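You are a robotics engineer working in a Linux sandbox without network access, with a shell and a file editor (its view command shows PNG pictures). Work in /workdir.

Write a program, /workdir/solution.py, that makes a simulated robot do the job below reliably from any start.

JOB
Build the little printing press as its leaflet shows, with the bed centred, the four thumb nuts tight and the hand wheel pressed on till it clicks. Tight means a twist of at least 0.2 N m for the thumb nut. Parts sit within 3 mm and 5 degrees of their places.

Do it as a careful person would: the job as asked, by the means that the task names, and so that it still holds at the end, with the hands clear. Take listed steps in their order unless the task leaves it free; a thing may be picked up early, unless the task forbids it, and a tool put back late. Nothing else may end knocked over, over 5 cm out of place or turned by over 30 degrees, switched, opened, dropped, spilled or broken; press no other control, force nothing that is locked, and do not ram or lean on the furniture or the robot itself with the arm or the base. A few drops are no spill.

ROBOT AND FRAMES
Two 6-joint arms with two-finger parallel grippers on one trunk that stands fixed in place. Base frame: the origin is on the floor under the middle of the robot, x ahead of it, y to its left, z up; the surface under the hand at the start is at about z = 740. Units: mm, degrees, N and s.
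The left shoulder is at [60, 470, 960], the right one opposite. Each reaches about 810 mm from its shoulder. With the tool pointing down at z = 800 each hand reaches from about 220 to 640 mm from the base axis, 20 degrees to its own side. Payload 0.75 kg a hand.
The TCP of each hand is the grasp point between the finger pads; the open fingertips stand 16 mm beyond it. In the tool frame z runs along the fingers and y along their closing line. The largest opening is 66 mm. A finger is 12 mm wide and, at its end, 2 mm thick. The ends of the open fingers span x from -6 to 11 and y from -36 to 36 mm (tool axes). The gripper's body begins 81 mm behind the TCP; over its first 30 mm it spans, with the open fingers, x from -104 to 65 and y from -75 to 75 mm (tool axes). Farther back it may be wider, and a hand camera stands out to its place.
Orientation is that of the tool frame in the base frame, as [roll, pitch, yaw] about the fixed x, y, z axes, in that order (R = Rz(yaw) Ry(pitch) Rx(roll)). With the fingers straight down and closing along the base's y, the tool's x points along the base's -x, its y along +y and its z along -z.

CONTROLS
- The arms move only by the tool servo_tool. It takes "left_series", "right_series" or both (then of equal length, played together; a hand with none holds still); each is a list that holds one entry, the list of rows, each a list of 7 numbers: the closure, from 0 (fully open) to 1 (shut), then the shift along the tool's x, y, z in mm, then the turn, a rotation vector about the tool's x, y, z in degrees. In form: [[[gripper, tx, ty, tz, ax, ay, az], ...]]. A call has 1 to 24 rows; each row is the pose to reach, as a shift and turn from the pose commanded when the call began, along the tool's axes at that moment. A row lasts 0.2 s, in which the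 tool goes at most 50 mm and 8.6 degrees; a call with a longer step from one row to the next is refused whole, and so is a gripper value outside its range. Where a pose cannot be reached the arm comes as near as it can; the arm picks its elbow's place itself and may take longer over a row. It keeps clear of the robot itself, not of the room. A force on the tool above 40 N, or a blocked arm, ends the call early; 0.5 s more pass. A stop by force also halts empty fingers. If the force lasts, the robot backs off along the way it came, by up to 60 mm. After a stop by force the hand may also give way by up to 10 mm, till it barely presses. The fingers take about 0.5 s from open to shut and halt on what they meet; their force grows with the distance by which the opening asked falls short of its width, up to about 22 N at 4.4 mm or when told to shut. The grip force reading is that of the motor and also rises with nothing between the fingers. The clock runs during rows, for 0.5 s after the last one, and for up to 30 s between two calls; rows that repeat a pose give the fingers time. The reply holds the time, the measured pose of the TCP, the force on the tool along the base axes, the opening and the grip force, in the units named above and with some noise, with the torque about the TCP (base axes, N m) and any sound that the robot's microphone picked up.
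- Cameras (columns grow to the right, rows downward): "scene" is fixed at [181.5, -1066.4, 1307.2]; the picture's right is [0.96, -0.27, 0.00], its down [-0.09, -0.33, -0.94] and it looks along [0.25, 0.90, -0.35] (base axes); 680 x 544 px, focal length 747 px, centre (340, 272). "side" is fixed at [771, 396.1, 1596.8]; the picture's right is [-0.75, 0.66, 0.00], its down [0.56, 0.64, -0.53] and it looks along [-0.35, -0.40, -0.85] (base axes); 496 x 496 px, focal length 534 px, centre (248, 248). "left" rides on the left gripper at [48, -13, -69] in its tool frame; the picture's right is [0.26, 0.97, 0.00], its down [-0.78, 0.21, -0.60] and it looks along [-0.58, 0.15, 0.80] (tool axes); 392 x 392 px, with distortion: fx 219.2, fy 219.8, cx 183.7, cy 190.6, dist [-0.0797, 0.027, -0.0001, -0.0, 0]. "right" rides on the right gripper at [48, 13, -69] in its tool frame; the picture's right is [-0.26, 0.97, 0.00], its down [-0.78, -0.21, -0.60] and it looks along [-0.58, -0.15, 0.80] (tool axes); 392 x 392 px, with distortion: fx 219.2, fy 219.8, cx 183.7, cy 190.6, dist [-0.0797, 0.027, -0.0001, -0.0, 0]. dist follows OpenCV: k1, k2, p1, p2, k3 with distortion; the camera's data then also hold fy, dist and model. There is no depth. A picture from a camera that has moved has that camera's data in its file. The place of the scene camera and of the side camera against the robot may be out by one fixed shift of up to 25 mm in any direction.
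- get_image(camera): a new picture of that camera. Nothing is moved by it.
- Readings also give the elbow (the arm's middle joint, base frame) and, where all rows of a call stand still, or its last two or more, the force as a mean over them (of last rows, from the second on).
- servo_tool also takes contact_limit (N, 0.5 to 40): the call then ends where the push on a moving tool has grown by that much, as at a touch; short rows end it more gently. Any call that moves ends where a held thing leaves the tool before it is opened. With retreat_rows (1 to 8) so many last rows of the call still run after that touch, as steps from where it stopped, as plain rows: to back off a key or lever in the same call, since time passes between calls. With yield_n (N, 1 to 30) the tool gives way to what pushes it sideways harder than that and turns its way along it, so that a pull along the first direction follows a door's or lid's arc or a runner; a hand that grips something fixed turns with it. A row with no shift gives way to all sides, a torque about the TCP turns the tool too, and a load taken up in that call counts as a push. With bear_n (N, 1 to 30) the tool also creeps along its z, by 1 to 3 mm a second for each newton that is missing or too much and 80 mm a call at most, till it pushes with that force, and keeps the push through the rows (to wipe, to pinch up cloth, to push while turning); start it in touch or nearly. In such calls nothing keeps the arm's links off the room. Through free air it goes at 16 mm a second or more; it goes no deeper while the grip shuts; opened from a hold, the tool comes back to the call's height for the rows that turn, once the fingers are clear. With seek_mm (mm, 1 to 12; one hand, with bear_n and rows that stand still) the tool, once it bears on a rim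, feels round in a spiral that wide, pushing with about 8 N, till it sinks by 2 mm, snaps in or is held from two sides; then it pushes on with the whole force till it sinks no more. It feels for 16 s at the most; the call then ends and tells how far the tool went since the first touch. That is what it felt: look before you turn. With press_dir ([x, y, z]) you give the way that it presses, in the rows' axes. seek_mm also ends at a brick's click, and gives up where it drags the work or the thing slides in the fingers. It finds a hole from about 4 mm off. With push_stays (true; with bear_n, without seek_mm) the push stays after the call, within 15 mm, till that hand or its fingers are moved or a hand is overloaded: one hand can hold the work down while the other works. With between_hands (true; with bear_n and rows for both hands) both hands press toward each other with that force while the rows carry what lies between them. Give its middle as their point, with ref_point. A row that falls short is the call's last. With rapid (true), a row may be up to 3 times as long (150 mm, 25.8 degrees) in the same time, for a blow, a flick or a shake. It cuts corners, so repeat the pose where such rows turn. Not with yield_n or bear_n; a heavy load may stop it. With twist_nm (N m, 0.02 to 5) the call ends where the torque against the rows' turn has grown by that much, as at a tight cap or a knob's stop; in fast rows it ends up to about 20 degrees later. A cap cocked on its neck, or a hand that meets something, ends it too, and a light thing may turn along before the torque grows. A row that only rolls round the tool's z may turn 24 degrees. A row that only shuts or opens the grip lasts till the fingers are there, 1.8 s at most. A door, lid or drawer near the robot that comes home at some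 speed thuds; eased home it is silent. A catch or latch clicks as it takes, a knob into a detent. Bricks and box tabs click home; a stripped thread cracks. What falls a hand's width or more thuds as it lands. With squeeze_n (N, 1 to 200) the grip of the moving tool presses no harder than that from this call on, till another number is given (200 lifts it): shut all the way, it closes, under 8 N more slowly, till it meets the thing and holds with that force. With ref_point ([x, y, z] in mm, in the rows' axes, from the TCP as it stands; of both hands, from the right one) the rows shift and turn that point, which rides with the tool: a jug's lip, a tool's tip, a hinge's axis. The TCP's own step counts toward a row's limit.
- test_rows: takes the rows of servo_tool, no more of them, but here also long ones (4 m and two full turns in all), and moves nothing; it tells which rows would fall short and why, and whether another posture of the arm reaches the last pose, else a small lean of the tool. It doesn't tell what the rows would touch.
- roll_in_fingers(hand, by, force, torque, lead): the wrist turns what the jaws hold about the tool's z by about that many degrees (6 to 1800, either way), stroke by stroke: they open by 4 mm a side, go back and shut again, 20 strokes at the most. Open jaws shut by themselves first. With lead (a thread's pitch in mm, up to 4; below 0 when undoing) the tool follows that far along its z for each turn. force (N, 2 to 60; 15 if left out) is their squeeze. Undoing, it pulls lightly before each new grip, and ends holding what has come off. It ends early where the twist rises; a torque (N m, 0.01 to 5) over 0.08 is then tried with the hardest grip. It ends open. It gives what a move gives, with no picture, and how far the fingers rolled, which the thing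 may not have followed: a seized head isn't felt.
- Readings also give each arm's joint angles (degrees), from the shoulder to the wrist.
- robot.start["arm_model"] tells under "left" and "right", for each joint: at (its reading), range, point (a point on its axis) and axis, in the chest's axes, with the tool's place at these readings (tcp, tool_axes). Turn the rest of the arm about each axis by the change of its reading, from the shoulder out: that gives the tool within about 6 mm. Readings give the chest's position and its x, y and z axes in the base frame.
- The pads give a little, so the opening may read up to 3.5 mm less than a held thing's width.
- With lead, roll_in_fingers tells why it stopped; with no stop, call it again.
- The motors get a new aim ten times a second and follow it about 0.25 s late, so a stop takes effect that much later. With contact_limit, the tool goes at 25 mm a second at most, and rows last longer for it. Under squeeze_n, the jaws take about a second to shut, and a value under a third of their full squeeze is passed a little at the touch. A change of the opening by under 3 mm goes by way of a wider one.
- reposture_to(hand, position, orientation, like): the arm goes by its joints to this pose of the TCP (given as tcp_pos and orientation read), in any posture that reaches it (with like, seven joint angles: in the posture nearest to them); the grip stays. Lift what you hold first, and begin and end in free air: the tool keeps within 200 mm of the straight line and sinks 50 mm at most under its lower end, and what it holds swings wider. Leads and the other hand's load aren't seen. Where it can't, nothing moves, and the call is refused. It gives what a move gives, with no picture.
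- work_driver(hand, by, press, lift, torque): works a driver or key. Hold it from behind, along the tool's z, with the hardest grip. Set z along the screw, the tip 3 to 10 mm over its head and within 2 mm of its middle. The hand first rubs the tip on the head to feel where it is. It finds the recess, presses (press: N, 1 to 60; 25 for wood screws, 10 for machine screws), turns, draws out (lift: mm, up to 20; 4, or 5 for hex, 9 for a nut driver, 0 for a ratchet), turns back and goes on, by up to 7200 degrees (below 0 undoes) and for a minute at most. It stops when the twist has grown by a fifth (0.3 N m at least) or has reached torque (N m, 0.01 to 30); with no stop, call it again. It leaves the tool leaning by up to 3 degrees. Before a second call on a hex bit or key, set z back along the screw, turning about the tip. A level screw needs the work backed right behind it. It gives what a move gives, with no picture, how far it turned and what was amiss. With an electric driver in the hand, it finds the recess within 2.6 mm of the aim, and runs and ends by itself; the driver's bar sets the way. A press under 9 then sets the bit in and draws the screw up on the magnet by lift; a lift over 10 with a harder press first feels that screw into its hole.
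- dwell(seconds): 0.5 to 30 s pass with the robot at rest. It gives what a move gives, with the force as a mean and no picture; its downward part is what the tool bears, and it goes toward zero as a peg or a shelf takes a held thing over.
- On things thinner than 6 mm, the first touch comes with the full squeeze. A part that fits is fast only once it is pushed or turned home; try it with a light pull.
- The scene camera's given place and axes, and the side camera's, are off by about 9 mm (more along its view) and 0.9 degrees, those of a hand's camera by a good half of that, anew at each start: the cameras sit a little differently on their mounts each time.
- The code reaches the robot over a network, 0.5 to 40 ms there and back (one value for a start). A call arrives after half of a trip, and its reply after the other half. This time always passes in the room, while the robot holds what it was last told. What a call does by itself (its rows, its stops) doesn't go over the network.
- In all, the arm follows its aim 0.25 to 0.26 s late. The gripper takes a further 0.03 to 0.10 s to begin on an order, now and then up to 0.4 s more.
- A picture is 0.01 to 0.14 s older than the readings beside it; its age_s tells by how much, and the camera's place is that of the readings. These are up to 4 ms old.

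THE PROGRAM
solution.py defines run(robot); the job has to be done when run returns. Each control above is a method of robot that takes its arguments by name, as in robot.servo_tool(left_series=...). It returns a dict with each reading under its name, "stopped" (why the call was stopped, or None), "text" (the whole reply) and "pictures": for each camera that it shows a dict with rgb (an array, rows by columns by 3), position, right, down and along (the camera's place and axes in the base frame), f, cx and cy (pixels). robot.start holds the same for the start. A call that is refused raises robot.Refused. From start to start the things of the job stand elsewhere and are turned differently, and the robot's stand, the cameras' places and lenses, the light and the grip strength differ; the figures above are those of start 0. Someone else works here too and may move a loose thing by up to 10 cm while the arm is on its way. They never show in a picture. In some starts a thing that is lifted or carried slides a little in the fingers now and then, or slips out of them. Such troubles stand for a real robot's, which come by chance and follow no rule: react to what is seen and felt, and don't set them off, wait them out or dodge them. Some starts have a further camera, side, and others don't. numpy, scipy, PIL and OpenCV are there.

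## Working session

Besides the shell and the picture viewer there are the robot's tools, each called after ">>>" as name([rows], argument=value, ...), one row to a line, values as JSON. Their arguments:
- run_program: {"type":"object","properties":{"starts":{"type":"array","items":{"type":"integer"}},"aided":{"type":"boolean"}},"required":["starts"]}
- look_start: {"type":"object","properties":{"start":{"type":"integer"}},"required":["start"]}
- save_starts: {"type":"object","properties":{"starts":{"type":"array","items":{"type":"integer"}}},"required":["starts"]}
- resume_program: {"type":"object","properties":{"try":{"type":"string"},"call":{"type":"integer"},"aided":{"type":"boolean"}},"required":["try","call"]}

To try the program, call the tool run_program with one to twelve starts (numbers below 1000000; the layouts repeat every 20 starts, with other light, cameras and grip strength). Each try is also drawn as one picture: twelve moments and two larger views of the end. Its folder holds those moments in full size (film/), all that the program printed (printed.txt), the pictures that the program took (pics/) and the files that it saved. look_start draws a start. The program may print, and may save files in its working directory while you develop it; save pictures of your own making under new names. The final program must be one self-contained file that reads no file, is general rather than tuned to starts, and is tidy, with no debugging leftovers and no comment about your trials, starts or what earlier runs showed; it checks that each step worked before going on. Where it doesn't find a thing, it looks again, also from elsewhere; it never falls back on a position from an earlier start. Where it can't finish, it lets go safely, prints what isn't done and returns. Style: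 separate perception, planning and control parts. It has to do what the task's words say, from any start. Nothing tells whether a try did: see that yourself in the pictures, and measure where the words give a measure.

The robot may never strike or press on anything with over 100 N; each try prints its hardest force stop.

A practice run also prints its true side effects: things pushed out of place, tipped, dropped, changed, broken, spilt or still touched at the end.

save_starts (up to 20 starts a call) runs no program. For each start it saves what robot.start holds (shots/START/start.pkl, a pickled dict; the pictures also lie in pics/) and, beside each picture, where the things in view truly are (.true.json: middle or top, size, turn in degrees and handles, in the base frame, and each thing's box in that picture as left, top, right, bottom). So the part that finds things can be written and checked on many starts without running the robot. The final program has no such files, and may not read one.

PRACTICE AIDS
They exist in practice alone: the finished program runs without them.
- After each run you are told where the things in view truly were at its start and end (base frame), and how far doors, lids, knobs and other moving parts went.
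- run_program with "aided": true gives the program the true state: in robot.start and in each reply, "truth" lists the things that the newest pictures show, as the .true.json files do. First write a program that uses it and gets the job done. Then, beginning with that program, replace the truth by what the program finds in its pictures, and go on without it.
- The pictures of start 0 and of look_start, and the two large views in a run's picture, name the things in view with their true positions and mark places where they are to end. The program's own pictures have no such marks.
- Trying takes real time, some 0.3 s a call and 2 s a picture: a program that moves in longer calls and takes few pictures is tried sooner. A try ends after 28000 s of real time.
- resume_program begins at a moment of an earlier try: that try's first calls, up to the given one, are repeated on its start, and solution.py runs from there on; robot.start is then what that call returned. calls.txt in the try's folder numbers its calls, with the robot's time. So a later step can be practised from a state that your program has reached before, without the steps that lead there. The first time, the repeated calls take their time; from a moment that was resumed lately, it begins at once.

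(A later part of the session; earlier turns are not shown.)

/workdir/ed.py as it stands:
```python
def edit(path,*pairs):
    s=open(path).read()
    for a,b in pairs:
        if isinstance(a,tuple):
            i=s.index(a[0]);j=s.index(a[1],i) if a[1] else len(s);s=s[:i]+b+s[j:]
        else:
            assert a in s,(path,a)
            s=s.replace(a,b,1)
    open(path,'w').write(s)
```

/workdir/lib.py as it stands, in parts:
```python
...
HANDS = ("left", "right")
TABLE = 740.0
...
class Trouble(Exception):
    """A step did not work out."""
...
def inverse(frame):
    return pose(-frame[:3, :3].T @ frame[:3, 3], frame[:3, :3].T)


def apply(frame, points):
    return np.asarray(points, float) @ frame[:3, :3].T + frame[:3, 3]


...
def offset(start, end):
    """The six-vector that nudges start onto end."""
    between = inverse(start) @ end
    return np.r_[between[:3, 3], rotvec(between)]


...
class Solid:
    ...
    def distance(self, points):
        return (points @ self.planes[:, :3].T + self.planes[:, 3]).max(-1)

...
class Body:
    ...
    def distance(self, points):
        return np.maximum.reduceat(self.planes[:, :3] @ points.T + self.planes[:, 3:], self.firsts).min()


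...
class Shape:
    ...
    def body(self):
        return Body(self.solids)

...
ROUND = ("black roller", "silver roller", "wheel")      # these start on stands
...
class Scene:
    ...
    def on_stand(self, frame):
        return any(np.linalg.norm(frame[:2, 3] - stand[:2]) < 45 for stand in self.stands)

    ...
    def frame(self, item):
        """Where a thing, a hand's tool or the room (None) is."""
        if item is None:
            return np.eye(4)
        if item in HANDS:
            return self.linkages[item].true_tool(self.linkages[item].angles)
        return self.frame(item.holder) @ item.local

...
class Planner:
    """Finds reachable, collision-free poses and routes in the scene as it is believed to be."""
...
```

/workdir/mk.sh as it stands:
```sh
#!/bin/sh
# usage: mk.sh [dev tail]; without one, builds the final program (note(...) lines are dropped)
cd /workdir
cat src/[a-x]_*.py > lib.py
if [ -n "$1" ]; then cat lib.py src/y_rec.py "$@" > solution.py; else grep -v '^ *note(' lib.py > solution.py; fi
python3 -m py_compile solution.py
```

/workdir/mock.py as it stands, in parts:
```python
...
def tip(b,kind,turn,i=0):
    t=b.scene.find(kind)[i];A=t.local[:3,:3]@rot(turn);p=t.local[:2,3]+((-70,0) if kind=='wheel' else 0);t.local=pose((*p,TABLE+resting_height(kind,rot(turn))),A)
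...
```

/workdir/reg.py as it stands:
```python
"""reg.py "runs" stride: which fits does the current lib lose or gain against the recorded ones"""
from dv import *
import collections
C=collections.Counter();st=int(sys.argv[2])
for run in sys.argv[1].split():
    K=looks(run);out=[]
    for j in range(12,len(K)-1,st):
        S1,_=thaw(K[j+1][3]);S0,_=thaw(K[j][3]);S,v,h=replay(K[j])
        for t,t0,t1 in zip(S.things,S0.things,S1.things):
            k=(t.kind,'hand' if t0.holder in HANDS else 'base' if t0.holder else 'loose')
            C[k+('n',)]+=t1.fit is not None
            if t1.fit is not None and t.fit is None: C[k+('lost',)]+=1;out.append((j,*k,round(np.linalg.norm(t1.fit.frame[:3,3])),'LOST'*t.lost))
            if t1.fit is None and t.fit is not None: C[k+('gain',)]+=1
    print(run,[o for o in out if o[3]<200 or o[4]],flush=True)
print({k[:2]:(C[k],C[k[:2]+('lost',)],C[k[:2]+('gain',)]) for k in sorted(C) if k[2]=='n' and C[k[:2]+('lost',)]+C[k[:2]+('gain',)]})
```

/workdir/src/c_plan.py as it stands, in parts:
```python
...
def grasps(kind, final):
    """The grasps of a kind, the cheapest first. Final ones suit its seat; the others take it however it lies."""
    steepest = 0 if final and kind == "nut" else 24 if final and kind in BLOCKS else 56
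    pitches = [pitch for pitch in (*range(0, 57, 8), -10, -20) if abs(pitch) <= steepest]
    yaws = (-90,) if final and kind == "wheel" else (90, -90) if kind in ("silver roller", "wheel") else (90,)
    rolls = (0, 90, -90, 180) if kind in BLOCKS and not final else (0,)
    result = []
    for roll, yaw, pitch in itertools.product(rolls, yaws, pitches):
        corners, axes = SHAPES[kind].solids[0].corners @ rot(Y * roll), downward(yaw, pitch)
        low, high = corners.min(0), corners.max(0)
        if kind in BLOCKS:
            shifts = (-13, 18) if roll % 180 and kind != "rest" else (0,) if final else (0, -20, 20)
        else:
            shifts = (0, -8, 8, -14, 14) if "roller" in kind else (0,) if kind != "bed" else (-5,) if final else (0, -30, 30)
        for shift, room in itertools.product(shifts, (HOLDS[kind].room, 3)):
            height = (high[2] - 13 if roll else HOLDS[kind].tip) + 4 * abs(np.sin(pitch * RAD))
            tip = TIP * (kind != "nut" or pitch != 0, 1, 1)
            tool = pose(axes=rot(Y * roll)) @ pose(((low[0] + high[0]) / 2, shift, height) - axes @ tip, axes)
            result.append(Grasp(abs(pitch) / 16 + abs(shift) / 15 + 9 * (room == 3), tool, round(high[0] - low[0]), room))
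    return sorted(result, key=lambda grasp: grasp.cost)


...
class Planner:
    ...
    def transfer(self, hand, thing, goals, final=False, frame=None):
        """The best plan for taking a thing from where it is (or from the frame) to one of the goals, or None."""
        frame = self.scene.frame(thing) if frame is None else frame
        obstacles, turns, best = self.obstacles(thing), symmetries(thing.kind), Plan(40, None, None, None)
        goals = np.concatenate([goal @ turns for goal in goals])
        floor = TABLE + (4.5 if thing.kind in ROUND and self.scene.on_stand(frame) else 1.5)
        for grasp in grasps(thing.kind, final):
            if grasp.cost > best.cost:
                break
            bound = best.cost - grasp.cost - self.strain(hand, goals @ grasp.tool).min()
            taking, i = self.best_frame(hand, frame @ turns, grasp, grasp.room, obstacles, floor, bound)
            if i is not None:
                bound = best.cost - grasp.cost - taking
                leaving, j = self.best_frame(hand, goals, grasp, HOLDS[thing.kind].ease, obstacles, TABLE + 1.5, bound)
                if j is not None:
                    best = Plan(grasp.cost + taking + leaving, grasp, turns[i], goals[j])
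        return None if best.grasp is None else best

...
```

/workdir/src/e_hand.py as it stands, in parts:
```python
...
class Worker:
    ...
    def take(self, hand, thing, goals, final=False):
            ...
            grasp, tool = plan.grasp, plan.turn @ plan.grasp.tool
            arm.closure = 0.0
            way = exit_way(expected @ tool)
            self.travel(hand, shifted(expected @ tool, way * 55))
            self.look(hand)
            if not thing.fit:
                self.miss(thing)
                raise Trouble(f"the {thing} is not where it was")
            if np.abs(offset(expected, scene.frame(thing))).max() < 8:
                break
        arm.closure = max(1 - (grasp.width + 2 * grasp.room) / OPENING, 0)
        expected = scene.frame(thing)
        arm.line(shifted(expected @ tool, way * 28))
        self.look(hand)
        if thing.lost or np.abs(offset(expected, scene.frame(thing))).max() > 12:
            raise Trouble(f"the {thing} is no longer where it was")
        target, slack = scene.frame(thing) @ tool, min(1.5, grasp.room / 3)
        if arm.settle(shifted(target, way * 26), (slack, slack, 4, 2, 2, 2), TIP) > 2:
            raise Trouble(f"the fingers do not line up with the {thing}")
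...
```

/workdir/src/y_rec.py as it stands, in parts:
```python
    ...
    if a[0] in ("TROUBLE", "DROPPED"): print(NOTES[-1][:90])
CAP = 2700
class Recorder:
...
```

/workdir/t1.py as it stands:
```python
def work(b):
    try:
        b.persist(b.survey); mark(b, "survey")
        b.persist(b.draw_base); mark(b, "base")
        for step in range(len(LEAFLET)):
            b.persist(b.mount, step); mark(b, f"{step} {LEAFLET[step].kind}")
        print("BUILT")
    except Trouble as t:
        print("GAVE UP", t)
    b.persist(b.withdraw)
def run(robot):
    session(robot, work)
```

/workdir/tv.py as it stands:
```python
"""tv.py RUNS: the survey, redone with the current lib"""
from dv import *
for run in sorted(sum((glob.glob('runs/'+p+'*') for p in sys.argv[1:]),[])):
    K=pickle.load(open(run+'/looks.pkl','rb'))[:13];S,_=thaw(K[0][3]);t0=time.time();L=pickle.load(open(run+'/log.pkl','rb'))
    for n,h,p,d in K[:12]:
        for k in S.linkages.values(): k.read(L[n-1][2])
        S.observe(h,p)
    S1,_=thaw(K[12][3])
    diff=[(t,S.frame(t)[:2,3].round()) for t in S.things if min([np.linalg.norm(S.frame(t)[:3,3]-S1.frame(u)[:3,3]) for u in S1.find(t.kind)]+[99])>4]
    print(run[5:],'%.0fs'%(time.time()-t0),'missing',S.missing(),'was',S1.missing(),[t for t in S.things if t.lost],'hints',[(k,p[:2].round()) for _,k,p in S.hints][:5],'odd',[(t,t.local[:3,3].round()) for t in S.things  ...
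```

```bash
cd /workdir; cat mock.py; grep -h "DROPPED\|not where" runs/02[234]*/printed.txt runs/018*/printed.txt | cut -c1-100
```

```text
"""mock.py START [tip...]: runs the job's planning and control on believed truth, with a perfect arm"""
from dv import *
import traceback
QUIET=True
def note(*a):
    if not QUIET or a[0] in('TROUBLE','DROPPED'): print(*a)
    elif a[0]=='pick': print(a[1][0]+':'+str(a[2])+(f'/{a[5]}' if a[5] else '')+(f'w{a[6]}' if a[2].kind in BLOCKS and a[6]!=20 else ''),end=' ',flush=True)
import dv;dv.note=note
GOOD=Fit(np.eye(4),None,None,1,1,1,1000,1)
def make(n):
    start=pickle.load(open(f'shots/{n}/start.pkl','rb'))
    class R: pass
    R.start=start;R.Refused=type('Refused',(Exception,),{})
    b=Builder(R);S=b.scene
    T={}
    for f in glob.glob(f'shots/{n}/**/*.true.json',recursive=True):
        d=json.load(open(f));d=d if isinstance(d,list) else d['things']
        for t in d:
            if 'centre' in t: T[t['name'],tuple(np.round(t['centre']))]=t
    for k,F in truths(T.values())+[('wheel',pose((552,-230,773),rot(Z*180)))]:
        if k in ROUND: S.stands.append(F[:3,3])
        if k=='base' and abs(wrapped(heading(F[:3,0])+90))>45: F=F@pose(axes=rot(Z*180))
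        S.put(S.add(k),None,F,np.eye(6))
    b.clock=0;b.last=None;b.warn=set()
    tr=b.planner.transfer
    def transfer(*a,**k):
        p=tr(*a,**k)
        if p: b.last=p
        return p
    b.planner.transfer=transfer
    def send(moves,**o):
        stopped=None
        for arm,(rows,cmd) in moves.items():
            O=arm.linkage.links(arm.command)[0];prev=np.zeros(6)
            for r in rows:
                r=np.array(r[1:]);d=offset(nudged(np.eye(4),prev),nudged(np.eye(4),r));prev=r
                assert np.linalg.norm(d[:3])<=50 and (np.linalg.norm(d[3:])<=8.6 or np.abs(d[:5]).max()<1e-6 and abs(d[5])<=24),d
            assert len(rows)<=24
            w=OPENING*(1-arm.closure)
            if arm.closure==1:
                tip=apply(arm.tool,TIP);L=b.load(arm.hand)
                near=min(S.things,key=lambda t:t.shape.body.distance(apply(inverse(S.frame(t)),tip[None])))
                w=L.grasp.width if L else 8 if near.kind=='base' else 26 if near.kind=='nut' else b.last.grasp.width
                if 'twist_nm' in o and near.local[2,3]<115: stopped='torque'
            arm.linkage.width=w
            q0=arm.angles;arm.command=cmd;arm.linkage.angles=cmd-arm.SAG-arm.sense*arm.PLAY if np.abs(cmd-arm.SAG-arm.sense*arm.PLAY-q0).max()>0.01 else q0
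            if sys._getframe(2).f_code.co_name=='press_on': arm.linkage.angles=q0;b.rig.snapped=True
            lim=arm.linkage.limits
            assert (arm.angles>lim[:,0]).all() and (arm.angles<lim[:,1]).all(),arm.angles
            tip=apply(arm.tool,TIP)
            for t in S.things:
                if t.holder in HANDS or t.shape.body.distance(apply(inverse(S.frame(t)),tip[None]))<3: continue
                F=S.frame(t);g,low=b.planner.gap(b.planner.gripper(arm.hand,w),arm.tool,[(t.shape.body,inverse(F),apply(F,t.shape.skeleton))])
                who=[f.name for f in traceback.extract_stack()[-6:-1]]
                if (g<1.5 or low<TABLE) and (t,who[0]) not in b.warn: b.warn.add((t,who[0]));print('   NEAR',arm.hand,t,round(g,1),round(low,1),who)
        b.clock+=0.5+0.2*len(rows)
        b.rig.reply={'clock':round(b.clock),'heard':'click','left_force':0,'right_force':0,'left_moment':[0,0,.45],'right_moment':[0,0,.45]}
        return stopped
    b.rig.send=send
    def look(hand,doubted=None):
        b.clock+=1.5
        for t in S.things: t.fit=GOOD;t.lost=False
    b.look=look
    return b
def tip(b,kind,turn,i=0):
    t=b.scene.find(kind)[i];A=t.local[:3,:3]@rot(turn);p=t.local[:2,3]+((-70,0) if kind=='wheel' else 0);t.local=pose((*p,TABLE+resting_height(kind,rot(turn))),A)
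def job(b,steps=range(16)):
    b.persist(b.draw_base)
    b.base.local=pose((320,12,TABLE),rot(Z*-98))
    for s in steps: b.persist(b.mount,s)
    b.persist(b.withdraw)
if __name__=='__main__':
    for n in eval(sys.argv[1]):
        t0=time.time();b=make(n);print('=====',n,b.scene.missing())
        if len(sys.argv)>2: exec(sys.argv[2])
        try: job(b)
        except Trouble as t: print('GAVE UP',t)
        print('clock',round(b.clock),'cpu',round(time.time()-t0))
DROPPED rest [257.5  17.7 816.1]
DROPPED spacer [ 413.2 -162.   795.6]
TROUBLE the silver roller is not where it was 683.5
TROUBLE the wheel is not where it was 1629.2
TROUBLE the wheel is not where it was 1646.5
TROUBLE the wheel is not where it was 1663.3
TROUBLE the wheel is not where it was 1694.4
TROUBLE the wheel is not where it was 1711.5
TROUBLE the wheel is not where it was 1728.8
TROUBLE the wheel is not where it was 1759.6
TROUBLE the wheel is not where it was 1776.7
TROUBLE the wheel is not where it was 1793.5
TROUBLE the wheel is not where it was 1810.8
GAVE UP the wheel is not where it was
TROUBLE the base is not where it was 520.3
TROUBLE the silver roller is not where it was 589.0
TROUBLE the silver roller is not where it was 753.6
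DROPPED wheel [300.  -59.6 837.1]
TROUBLE the wheel is not where it was 1718.8
TROUBLE the wheel is not where it was 1757.2
TROUBLE the wheel is not where it was 1785.3
TROUBLE the wheel is not where it was 1818.6
TROUBLE the wheel is not where it was 1873.0
TROUBLE the wheel is not where it was 1903.2
TROUBLE the wheel is not where it was 1953.0
TROUBLE the wheel is not where it was 1978.0
TROUBLE the wheel is not where it was 1996.7
GAVE UP the wheel is not where it was
DROPPED spacer [ 305.4 -213.9  799.2]
TROUBLE the silver roller is not where it was 1296.0
TROUBLE the silver roller is not where it was 1309.5
TROUBLE the silver roller is not where it was 566.5
TROUBLE the base is not where it was 682.0
TROUBLE the base is not where it was 738.0
TROUBLE the base is not where it was 792.3
TROUBLE the base is not where it was 845.6
TROUBLE the base is not where it was 899.7
TROUBLE the base is not where it was 955.6
TROUBLE the base is not where it was 1010.4
DROPPED wheel [290.9 -72.7 834.9]
TROUBLE the wheel is not where it was 2366.8
TROUBLE the wheel is not where it was 2432.6
TROUBLE the wheel is not where it was 2647.8
TROUBLE the wheel is not where it was 2830.8
TROUBLE the wheel is not where it was 2981.8
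TROUBLE the wheel is not where it was 3028.1
TROUBLE the wheel is not where it was 3246.8
TROUBLE the wheel is not where it was 3452.7
TROUBLE the wheel is not where it was 3523.8
TROUBLE the rest is not where it was 51.9
TROUBLE the nut is not where it was 95.0
DROPPED saddle [354.3  -4.  786.3]
DROPPED saddle [423.6 189.6 785.4]
```

```bash
cd /workdir; cat > e_.py <<'E'
from ed import edit
edit('src/c_plan.py',
('''    pitches = [pitch for pitch in (*range(0, 57, 8), -10, -20) if abs(pitch) <= steepest]
''','''    pitches = [pitch for pitch in (*range(0, 57, 8), -10, -20, -32, -42) if abs(pitch) <= steepest and (pitch > -25 or not final)]
'''))
edit('src/e_hand.py',
('''            if np.abs(offset(expected, scene.frame(thing))).max() < 8:
                break
''','''            change = np.abs(offset(expected, scene.frame(thing)))
            if change[3:].max() > 90:
                raise Trouble(f"the {thing} lies the other way up")
            if change.max() < 8:
                break
'''))
E
python e_.py; ./mk.sh t1.py; (export OMP_NUM_THREADS=1; (timeout 500 python mock.py "[0,3]" "tip(b,'wheel',X*90)"; timeout 200 python mock.py "[5]" "tip(b,'saddle',Y*180)") > /tmp/o1 2>&1 & (timeout 250 python mock.py "[0]" "tip(b,'wheel',X*-90)"; timeout 300 python mock.py "[1,7]" "tip(b,'nut',X*90)") > /tmp/o2 2>&1; wait; cut -c1-420 /tmp/o1 /tmp/o2)
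```

```text
===== 0 []
l:saddle r:saddle l:nut r:nut/20 l:saddle/8 r:saddle r:black roller/24 l:rest r:rest l:spacer r:spacer l:clamp l:nut l:bed    NEAR left base 0.6 798.1 ['fit_part', 'leave', 'release', 'grip', 'play']
r:silver roller/39 l:clamp r:clamp/8 r:clamp l:nut TROUBLE the fingers did not close on the nut 745
TROUBLE the fingers did not close on the nut 763
TROUBLE the fingers did not close on the nut 782
TROUBLE the fingers did not close on the nut 800
TROUBLE the fingers did not close on the nut 818
TROUBLE the fingers did not close on the nut 837
TROUBLE the fingers did not close on the nut 855
TROUBLE the fingers did not close on the nut 874
TROUBLE the fingers did not close on the nut 892
TROUBLE the fingers did not close on the nut 911
GAVE UP the fingers did not close on the nut
clock 911 cpu 41
===== 3 []
r:saddle r:nut/20    NEAR left base -3.5 792.0 ['<module>', 'job', 'persist', 'draw_base', 'play']
l:saddle r:saddle r:black roller/24 l:rest r:rest l:spacer r:spacer l:nut l:nut l:bed    NEAR left base 0.6 798.0 ['fit_part', 'leave', 'release', 'grip', 'play']
r:silver roller/39 l:clamp    NEAR right wheel 0.2 752.1 ['pick', 'take', 'line', 'follow', 'play']
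   NEAR right wheel 0.6 752.1 ['grip_for', 'pick', 'take', 'grip', 'play']
r:clamp/24 l:nut TROUBLE the fingers did not close on the nut 673
TROUBLE the fingers did not close on the nut 691
TROUBLE the fingers did not close on the nut 709
TROUBLE the fingers did not close on the nut 728
TROUBLE the fingers did not close on the nut 746
TROUBLE the fingers did not close on the nut 764
TROUBLE the fingers did not close on the nut 783
TROUBLE the fingers did not close on the nut 801
TROUBLE the fingers did not close on the nut 820
TROUBLE the fingers did not close on the nut 838
GAVE UP the fingers did not close on the nut
clock 838 cpu 31
===== 5 []
l:saddle/40 r:saddle    NEAR left base -2.9 792.0 ['<module>', 'job', 'persist', 'draw_base', 'play']
l:saddle/48 l:saddle r:saddle r:black roller/24 l:rest r:rest l:spacer r:spacer l:bed    NEAR left base 0.6 798.0 ['fit_part', 'leave', 'release', 'grip', 'play']
r:silver roller/39 l:clamp r:clamp l:nut TROUBLE the fingers did not close on the nut 639
TROUBLE the fingers did not close on the nut 658
TROUBLE the fingers did not close on the nut 676
TROUBLE the fingers did not close on the nut 694
TROUBLE the fingers did not close on the nut 713
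TROUBLE the fingers did not close on the nut 731
TROUBLE the fingers did not close on the nut 749
TROUBLE the fingers did not close on the nut 768
TROUBLE the fingers did not close on the nut 786
TROUBLE the fingers did not close on the nut 805
GAVE UP the fingers did not close on the nut
clock 805 cpu 30
===== 0 []
l:saddle r:saddle l:nut r:nut/20 l:saddle/8 r:saddle r:black roller/24 l:rest r:rest l:spacer r:spacer l:clamp l:nut l:bed    NEAR left base 0.6 798.1 ['fit_part', 'leave', 'release', 'grip', 'play']
r:silver roller/39 l:clamp r:clamp l:nut TROUBLE the fingers did not close on the nut 723
TROUBLE the fingers did not close on the nut 742
TROUBLE the fingers did not close on the nut 760
TROUBLE the fingers did not close on the nut 778
TROUBLE the fingers did not close on the nut 797
TROUBLE the fingers did not close on the nut 815
TROUBLE the fingers did not close on the nut 833
TROUBLE the fingers did not close on the nut 852
TROUBLE the fingers did not close on the nut 870
TROUBLE the fingers did not close on the nut 889
GAVE UP the fingers did not close on the nut
clock 889 cpu 37
===== 1 []
l:spacer l:saddle r:saddle r:nut/20 l:saddle r:saddle r:black roller/30 l:rest r:rest l:spacer r:spacer l:bed/16    NEAR left base 0.3 797.7 ['fit_part', 'leave', 'release', 'grip', 'play']
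r:silver roller/39 l:clamp r:clamp l:nut TROUBLE the fingers did not close on the nut 664
TROUBLE the fingers did not close on the nut 682
TROUBLE the fingers did not close on the nut 700
TROUBLE the fingers did not close on the nut 719
TROUBLE the fingers did not close on the nut 737
TROUBLE the fingers did not close on the nut 755
TROUBLE the fingers did not close on the nut 774
TROUBLE the fingers did not close on the nut 792
TROUBLE the fingers did not close on the nut 811
TROUBLE the fingers did not close on the nut 829
GAVE UP the fingers did not close on the nut
clock 829 cpu 31
===== 7 []
r:spacer l:saddle r:saddle/16 l:clamp r:clamp r:nut/32 l:saddle r:saddle r:black roller/18 l:rest r:rest l:spacer r:spacer l:bed/24    NEAR left base 0.3 797.6 ['fit_part', 'leave', 'release', 'grip', 'play']
r:silver roller/39 l:clamp r:clamp l:nut TROUBLE the fingers did not close on the nut 716
TROUBLE the fingers did not close on the nut 734
TROUBLE the fingers did not close on the nut 752
TROUBLE the fingers did not close on the nut 770
TROUBLE the fingers did not close on the nut 789
TROUBLE the fingers did not close on the nut 807
TROUBLE the fingers did not close on the nut 826
TROUBLE the fingers did not close on the nut 844
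TROUBLE the fingers did not close on the nut 863
TROUBLE the fingers did not close on the nut 881
GAVE UP the fingers did not close on the nut
clock 881 cpu 29
```

```bash
cd /workdir; cat > e_.py <<'E'
from ed import edit
edit('src/c_plan.py',
('''        floor = TABLE + (4.5 if thing.kind in ROUND and self.scene.on_stand(frame) else 1.5)
''','''        floor = max(TABLE + 1.5, (frame[2, 3] - 14) * (thing.kind in ROUND and self.scene.on_stand(frame)))
'''))
edit('mock.py',('''near=min(S.things,key=lambda t:t.shape.body.distance(apply(inverse(S.frame(t)),tip[None])))''','''near=min(S.things,key=lambda t:t.shape.body.distance(apply(inverse(S.frame(t)),tip[None]))-3*(t.kind=='nut'))'''),
('''(320,12,TABLE)''','''(326,12,TABLE)'''),
('''            for t in S.things:
                if t.holder in HANDS or''','''            for t in S.things:
                if t.kind=='base' and any(f.name in('draw_base','release') for f in traceback.extract_stack()): continue
                if t.holder in HANDS or'''))
E
python e_.py; ./mk.sh t1.py; (export OMP_NUM_THREADS=1; (timeout 500 python mock.py "[0,3]" "tip(b,'wheel',X*90)"; timeout 200 python mock.py "[5]" "tip(b,'saddle',Y*180)") > /tmp/o1 2>&1 & (timeout 250 python mock.py "[0]" "tip(b,'wheel',X*-90)"; timeout 300 python mock.py "[1,7]" "tip(b,'nut',X*90)") > /tmp/o2 2>&1; wait; cut -c1-420 /tmp/o1 /tmp/o2)
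```

```text
===== 0 []
l:saddle r:saddle l:nut r:nut/20 l:saddle/8 r:saddle r:black roller/24 l:rest r:rest l:spacer r:spacer l:clamp l:nut l:bed r:silver roller/34 l:clamp r:clamp/8 r:clamp l:nut l:nut r:nut r:nut/16 r:nut r:wheel/42 clock 1213 cpu 39
===== 3 []
r:saddle r:nut/20 l:saddle r:saddle r:black roller/24 l:rest r:rest l:spacer r:spacer l:nut l:nut l:bed r:silver roller/34 l:clamp    NEAR right wheel 0.2 752.1 ['pick', 'take', 'line', 'follow', 'play']
   NEAR right wheel 0.6 752.1 ['grip_for', 'pick', 'take', 'grip', 'play']
r:clamp/24 l:nut l:nut r:nut r:nut r:wheel/42 clock 1119 cpu 34
===== 5 []
l:saddle/40 r:saddle l:saddle/48 l:saddle r:saddle r:black roller/24 l:rest r:rest l:spacer r:spacer l:bed r:silver roller/34 l:clamp r:clamp l:nut l:nut r:nut r:nut/16 r:nut r:wheel clock 1103 cpu 34
===== 0 []
l:saddle r:saddle l:nut r:nut/20 l:saddle/8 r:saddle r:black roller/24 l:rest r:rest l:spacer r:spacer l:clamp l:nut l:bed r:silver roller/34 l:clamp r:clamp l:nut l:nut r:nut r:nut/16 r:nut r:wheel/48 r:wheel clock 1214 cpu 39
===== 1 []
l:spacer l:saddle r:saddle r:nut/20 l:saddle r:saddle r:black roller/24 l:rest r:rest l:spacer r:spacer l:bed/16 r:silver roller/34 l:clamp r:clamp l:nut l:nut/48 l:nut r:nut r:nut r:wheel clock 1131 cpu 34
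===== 7 []
r:spacer l:saddle r:saddle/16 l:clamp r:clamp r:nut/32 l:saddle r:saddle r:black roller/18 l:rest r:rest l:spacer r:spacer l:bed/24 r:silver roller/34 l:clamp r:clamp l:nut l:nut/48 l:nut r:nut r:nut r:wheel clock 1184 cpu 33
```

```bash
cd /workdir; (export OMP_NUM_THREADS=1; timeout 560 python mock.py "range(0,10)" > /tmp/o1 2>&1 & timeout 560 python mock.py "range(10,20)" > /tmp/o2 2>&1; wait; cut -c1-330 /tmp/o1 /tmp/o2)
```

```text
===== 0 []
l:saddle r:saddle l:nut r:nut/20 l:saddle/8 r:saddle r:black roller/18 l:rest r:rest l:spacer r:spacer l:clamp l:nut l:bed r:silver roller/34 l:clamp r:clamp l:nut l:nut r:nut r:nut/16 r:nut r:wheel clock 1189 cpu 39
===== 1 []
l:spacer l:saddle r:saddle r:nut/20 l:saddle r:saddle r:black roller/24 l:rest r:rest l:spacer r:spacer l:bed/16 r:silver roller/34 l:clamp r:clamp l:nut l:nut r:nut r:nut r:wheel clock 1106 cpu 35
===== 2 []
l:spacer r:saddle/16 r:clamp r:nut/20 l:saddle r:saddle r:black roller/24 l:rest r:rest l:spacer r:spacer l:nut/8 l:nut l:bed r:silver roller/34 l:clamp r:clamp l:nut l:nut r:nut r:nut/16 r:nut r:wheel clock 1181 cpu 40
===== 3 []
r:saddle r:nut/20 l:saddle r:saddle r:black roller/24 l:rest r:rest l:spacer r:spacer l:nut l:nut l:bed r:silver roller/34 l:clamp r:clamp l:nut l:nut r:nut r:nut r:wheel clock 1114 cpu 36
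===== 4 []
l:spacer r:saddle l:saddle/24 r:saddle r:black roller/18 l:rest r:rest l:spacer r:spacer l:bed/32 r:silver roller/34 l:clamp r:clamp l:nut l:nut r:nut r:nut/16 r:nut r:wheel clock 1084 cpu 41
===== 5 []
l:saddle r:saddle l:saddle r:saddle r:black roller/24 l:rest r:rest l:spacer r:spacer l:bed r:silver roller/34 l:clamp r:clamp l:nut l:nut r:nut r:nut/16 r:nut r:wheel clock 1071 cpu 47
===== 6 []
l:spacer r:spacer l:saddle r:saddle l:saddle r:saddle r:black roller/18 l:rest r:rest l:spacer r:spacer l:bed r:silver roller/34 l:clamp r:clamp l:nut l:nut r:nut r:nut/16 r:nut r:wheel clock 1133 cpu 44
===== 7 []
r:spacer l:saddle r:saddle/16 l:clamp r:clamp r:nut/32 l:saddle r:saddle r:black roller/18 l:rest r:rest l:spacer r:spacer l:bed/24 r:silver roller/34 l:clamp r:clamp l:nut l:nut r:nut r:nut r:wheel clock 1159 cpu 47
===== 8 []
l:spacer r:saddle/8 l:saddle r:saddle r:black roller/18 l:rest r:rest l:spacer r:spacer l:nut/8 l:nut l:bed r:silver roller/34 l:clamp r:clamp l:nut l:nut r:nut r:nut/16 r:nut r:wheel clock 1122 cpu 42
===== 9 []
r:spacer l:saddle r:saddle r:clamp l:nut l:saddle r:saddle r:black roller/18 l:rest r:rest l:spacer r:spacer l:nut l:bed r:silver roller/34 l:clamp r:clamp l:nut l:nut r:nut r:nut/16 r:nut r:wheel clock 1181 cpu 39
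===== 10 []
r:spacer r:saddle l:nut l:saddle r:saddle r:black roller/18 l:rest r:rest l:spacer r:spacer l:bed/8 r:silver roller/34 l:clamp r:clamp l:nut l:nut r:nut r:nut/16 r:nut r:wheel clock 1087 cpu 32
===== 11 []
l:spacer r:saddle l:saddle r:saddle r:black roller/18 l:rest r:rest l:spacer r:spacer l:nut l:nut l:bed r:silver roller/34 l:clamp r:clamp/8 l:nut l:nut r:nut r:nut/16 r:nut r:wheel clock 1127 cpu 32
===== 12 []
r:spacer l:nut r:nut/8 r:nut/8 l:saddle r:saddle r:black roller/18 l:rest r:rest l:spacer r:spacer l:nut l:bed r:silver roller/34 l:clamp r:clamp l:nut l:nut r:nut r:nut r:wheel clock 1134 cpu 37
===== 13 []
l:spacer r:spacer r:saddle l:saddle r:saddle r:black roller/18 l:rest r:rest l:spacer r:spacer l:bed/8 r:silver roller/34 l:clamp r:clamp l:nut l:nut r:nut r:nut/16 r:nut r:wheel clock 1093 cpu 34
===== 14 []
r:spacer l:saddle/8 r:saddle l:saddle/8 r:saddle r:black roller/24 l:rest r:rest l:spacer r:spacer l:nut/8 l:nut l:bed r:silver roller/34 l:clamp r:clamp l:nut l:nut r:nut r:nut/16 r:nut r:wheel clock 1154 cpu 38
===== 15 []
l:spacer l:saddle r:saddle r:nut/20 l:saddle/8 r:saddle r:black roller/18 l:rest r:rest l:spacer r:spacer l:nut l:bed r:silver roller/34 l:clamp r:clamp l:nut l:nut r:nut r:nut r:wheel clock 1140 cpu 50
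===== 16 []
r:spacer l:saddle l:saddle r:saddle r:black roller/18 l:rest r:rest l:spacer r:spacer l:bed/16 r:silver roller/34 l:clamp r:clamp l:nut l:nut r:nut r:nut/16 r:nut r:wheel clock 1066 cpu 46
===== 17 []
r:saddle/8 l:saddle r:saddle r:black roller/18 l:rest r:rest l:spacer r:spacer l:clamp l:bed r:silver roller/34 l:clamp r:clamp l:nut l:nut/32 l:nut r:nut/8 r:nut r:nut/16 r:nut r:wheel clock 1127 cpu 58
===== 18 []
l:spacer r:saddle l:saddle r:saddle r:black roller/18 l:rest r:rest l:spacer r:spacer l:bed/16 r:silver roller/34 l:clamp r:clamp l:nut l:nut r:nut r:nut/16 r:nut r:wheel clock 1069 cpu 41
===== 19 []
l:spacer r:spacer r:saddle l:nut l:saddle r:saddle r:black roller/18 l:rest r:rest l:spacer r:spacer l:clamp l:bed r:silver roller/34 l:clamp r:clamp l:nut l:nut r:nut/8 r:nut r:nut/16 r:nut r:wheel clock 1174 cpu 43
```

```bash
cd /workdir; sed -i 's/^CAP = 2700/CAP = 2300/' src/y_rec.py; ./mk.sh t1.py
```

```text
(no output)
```

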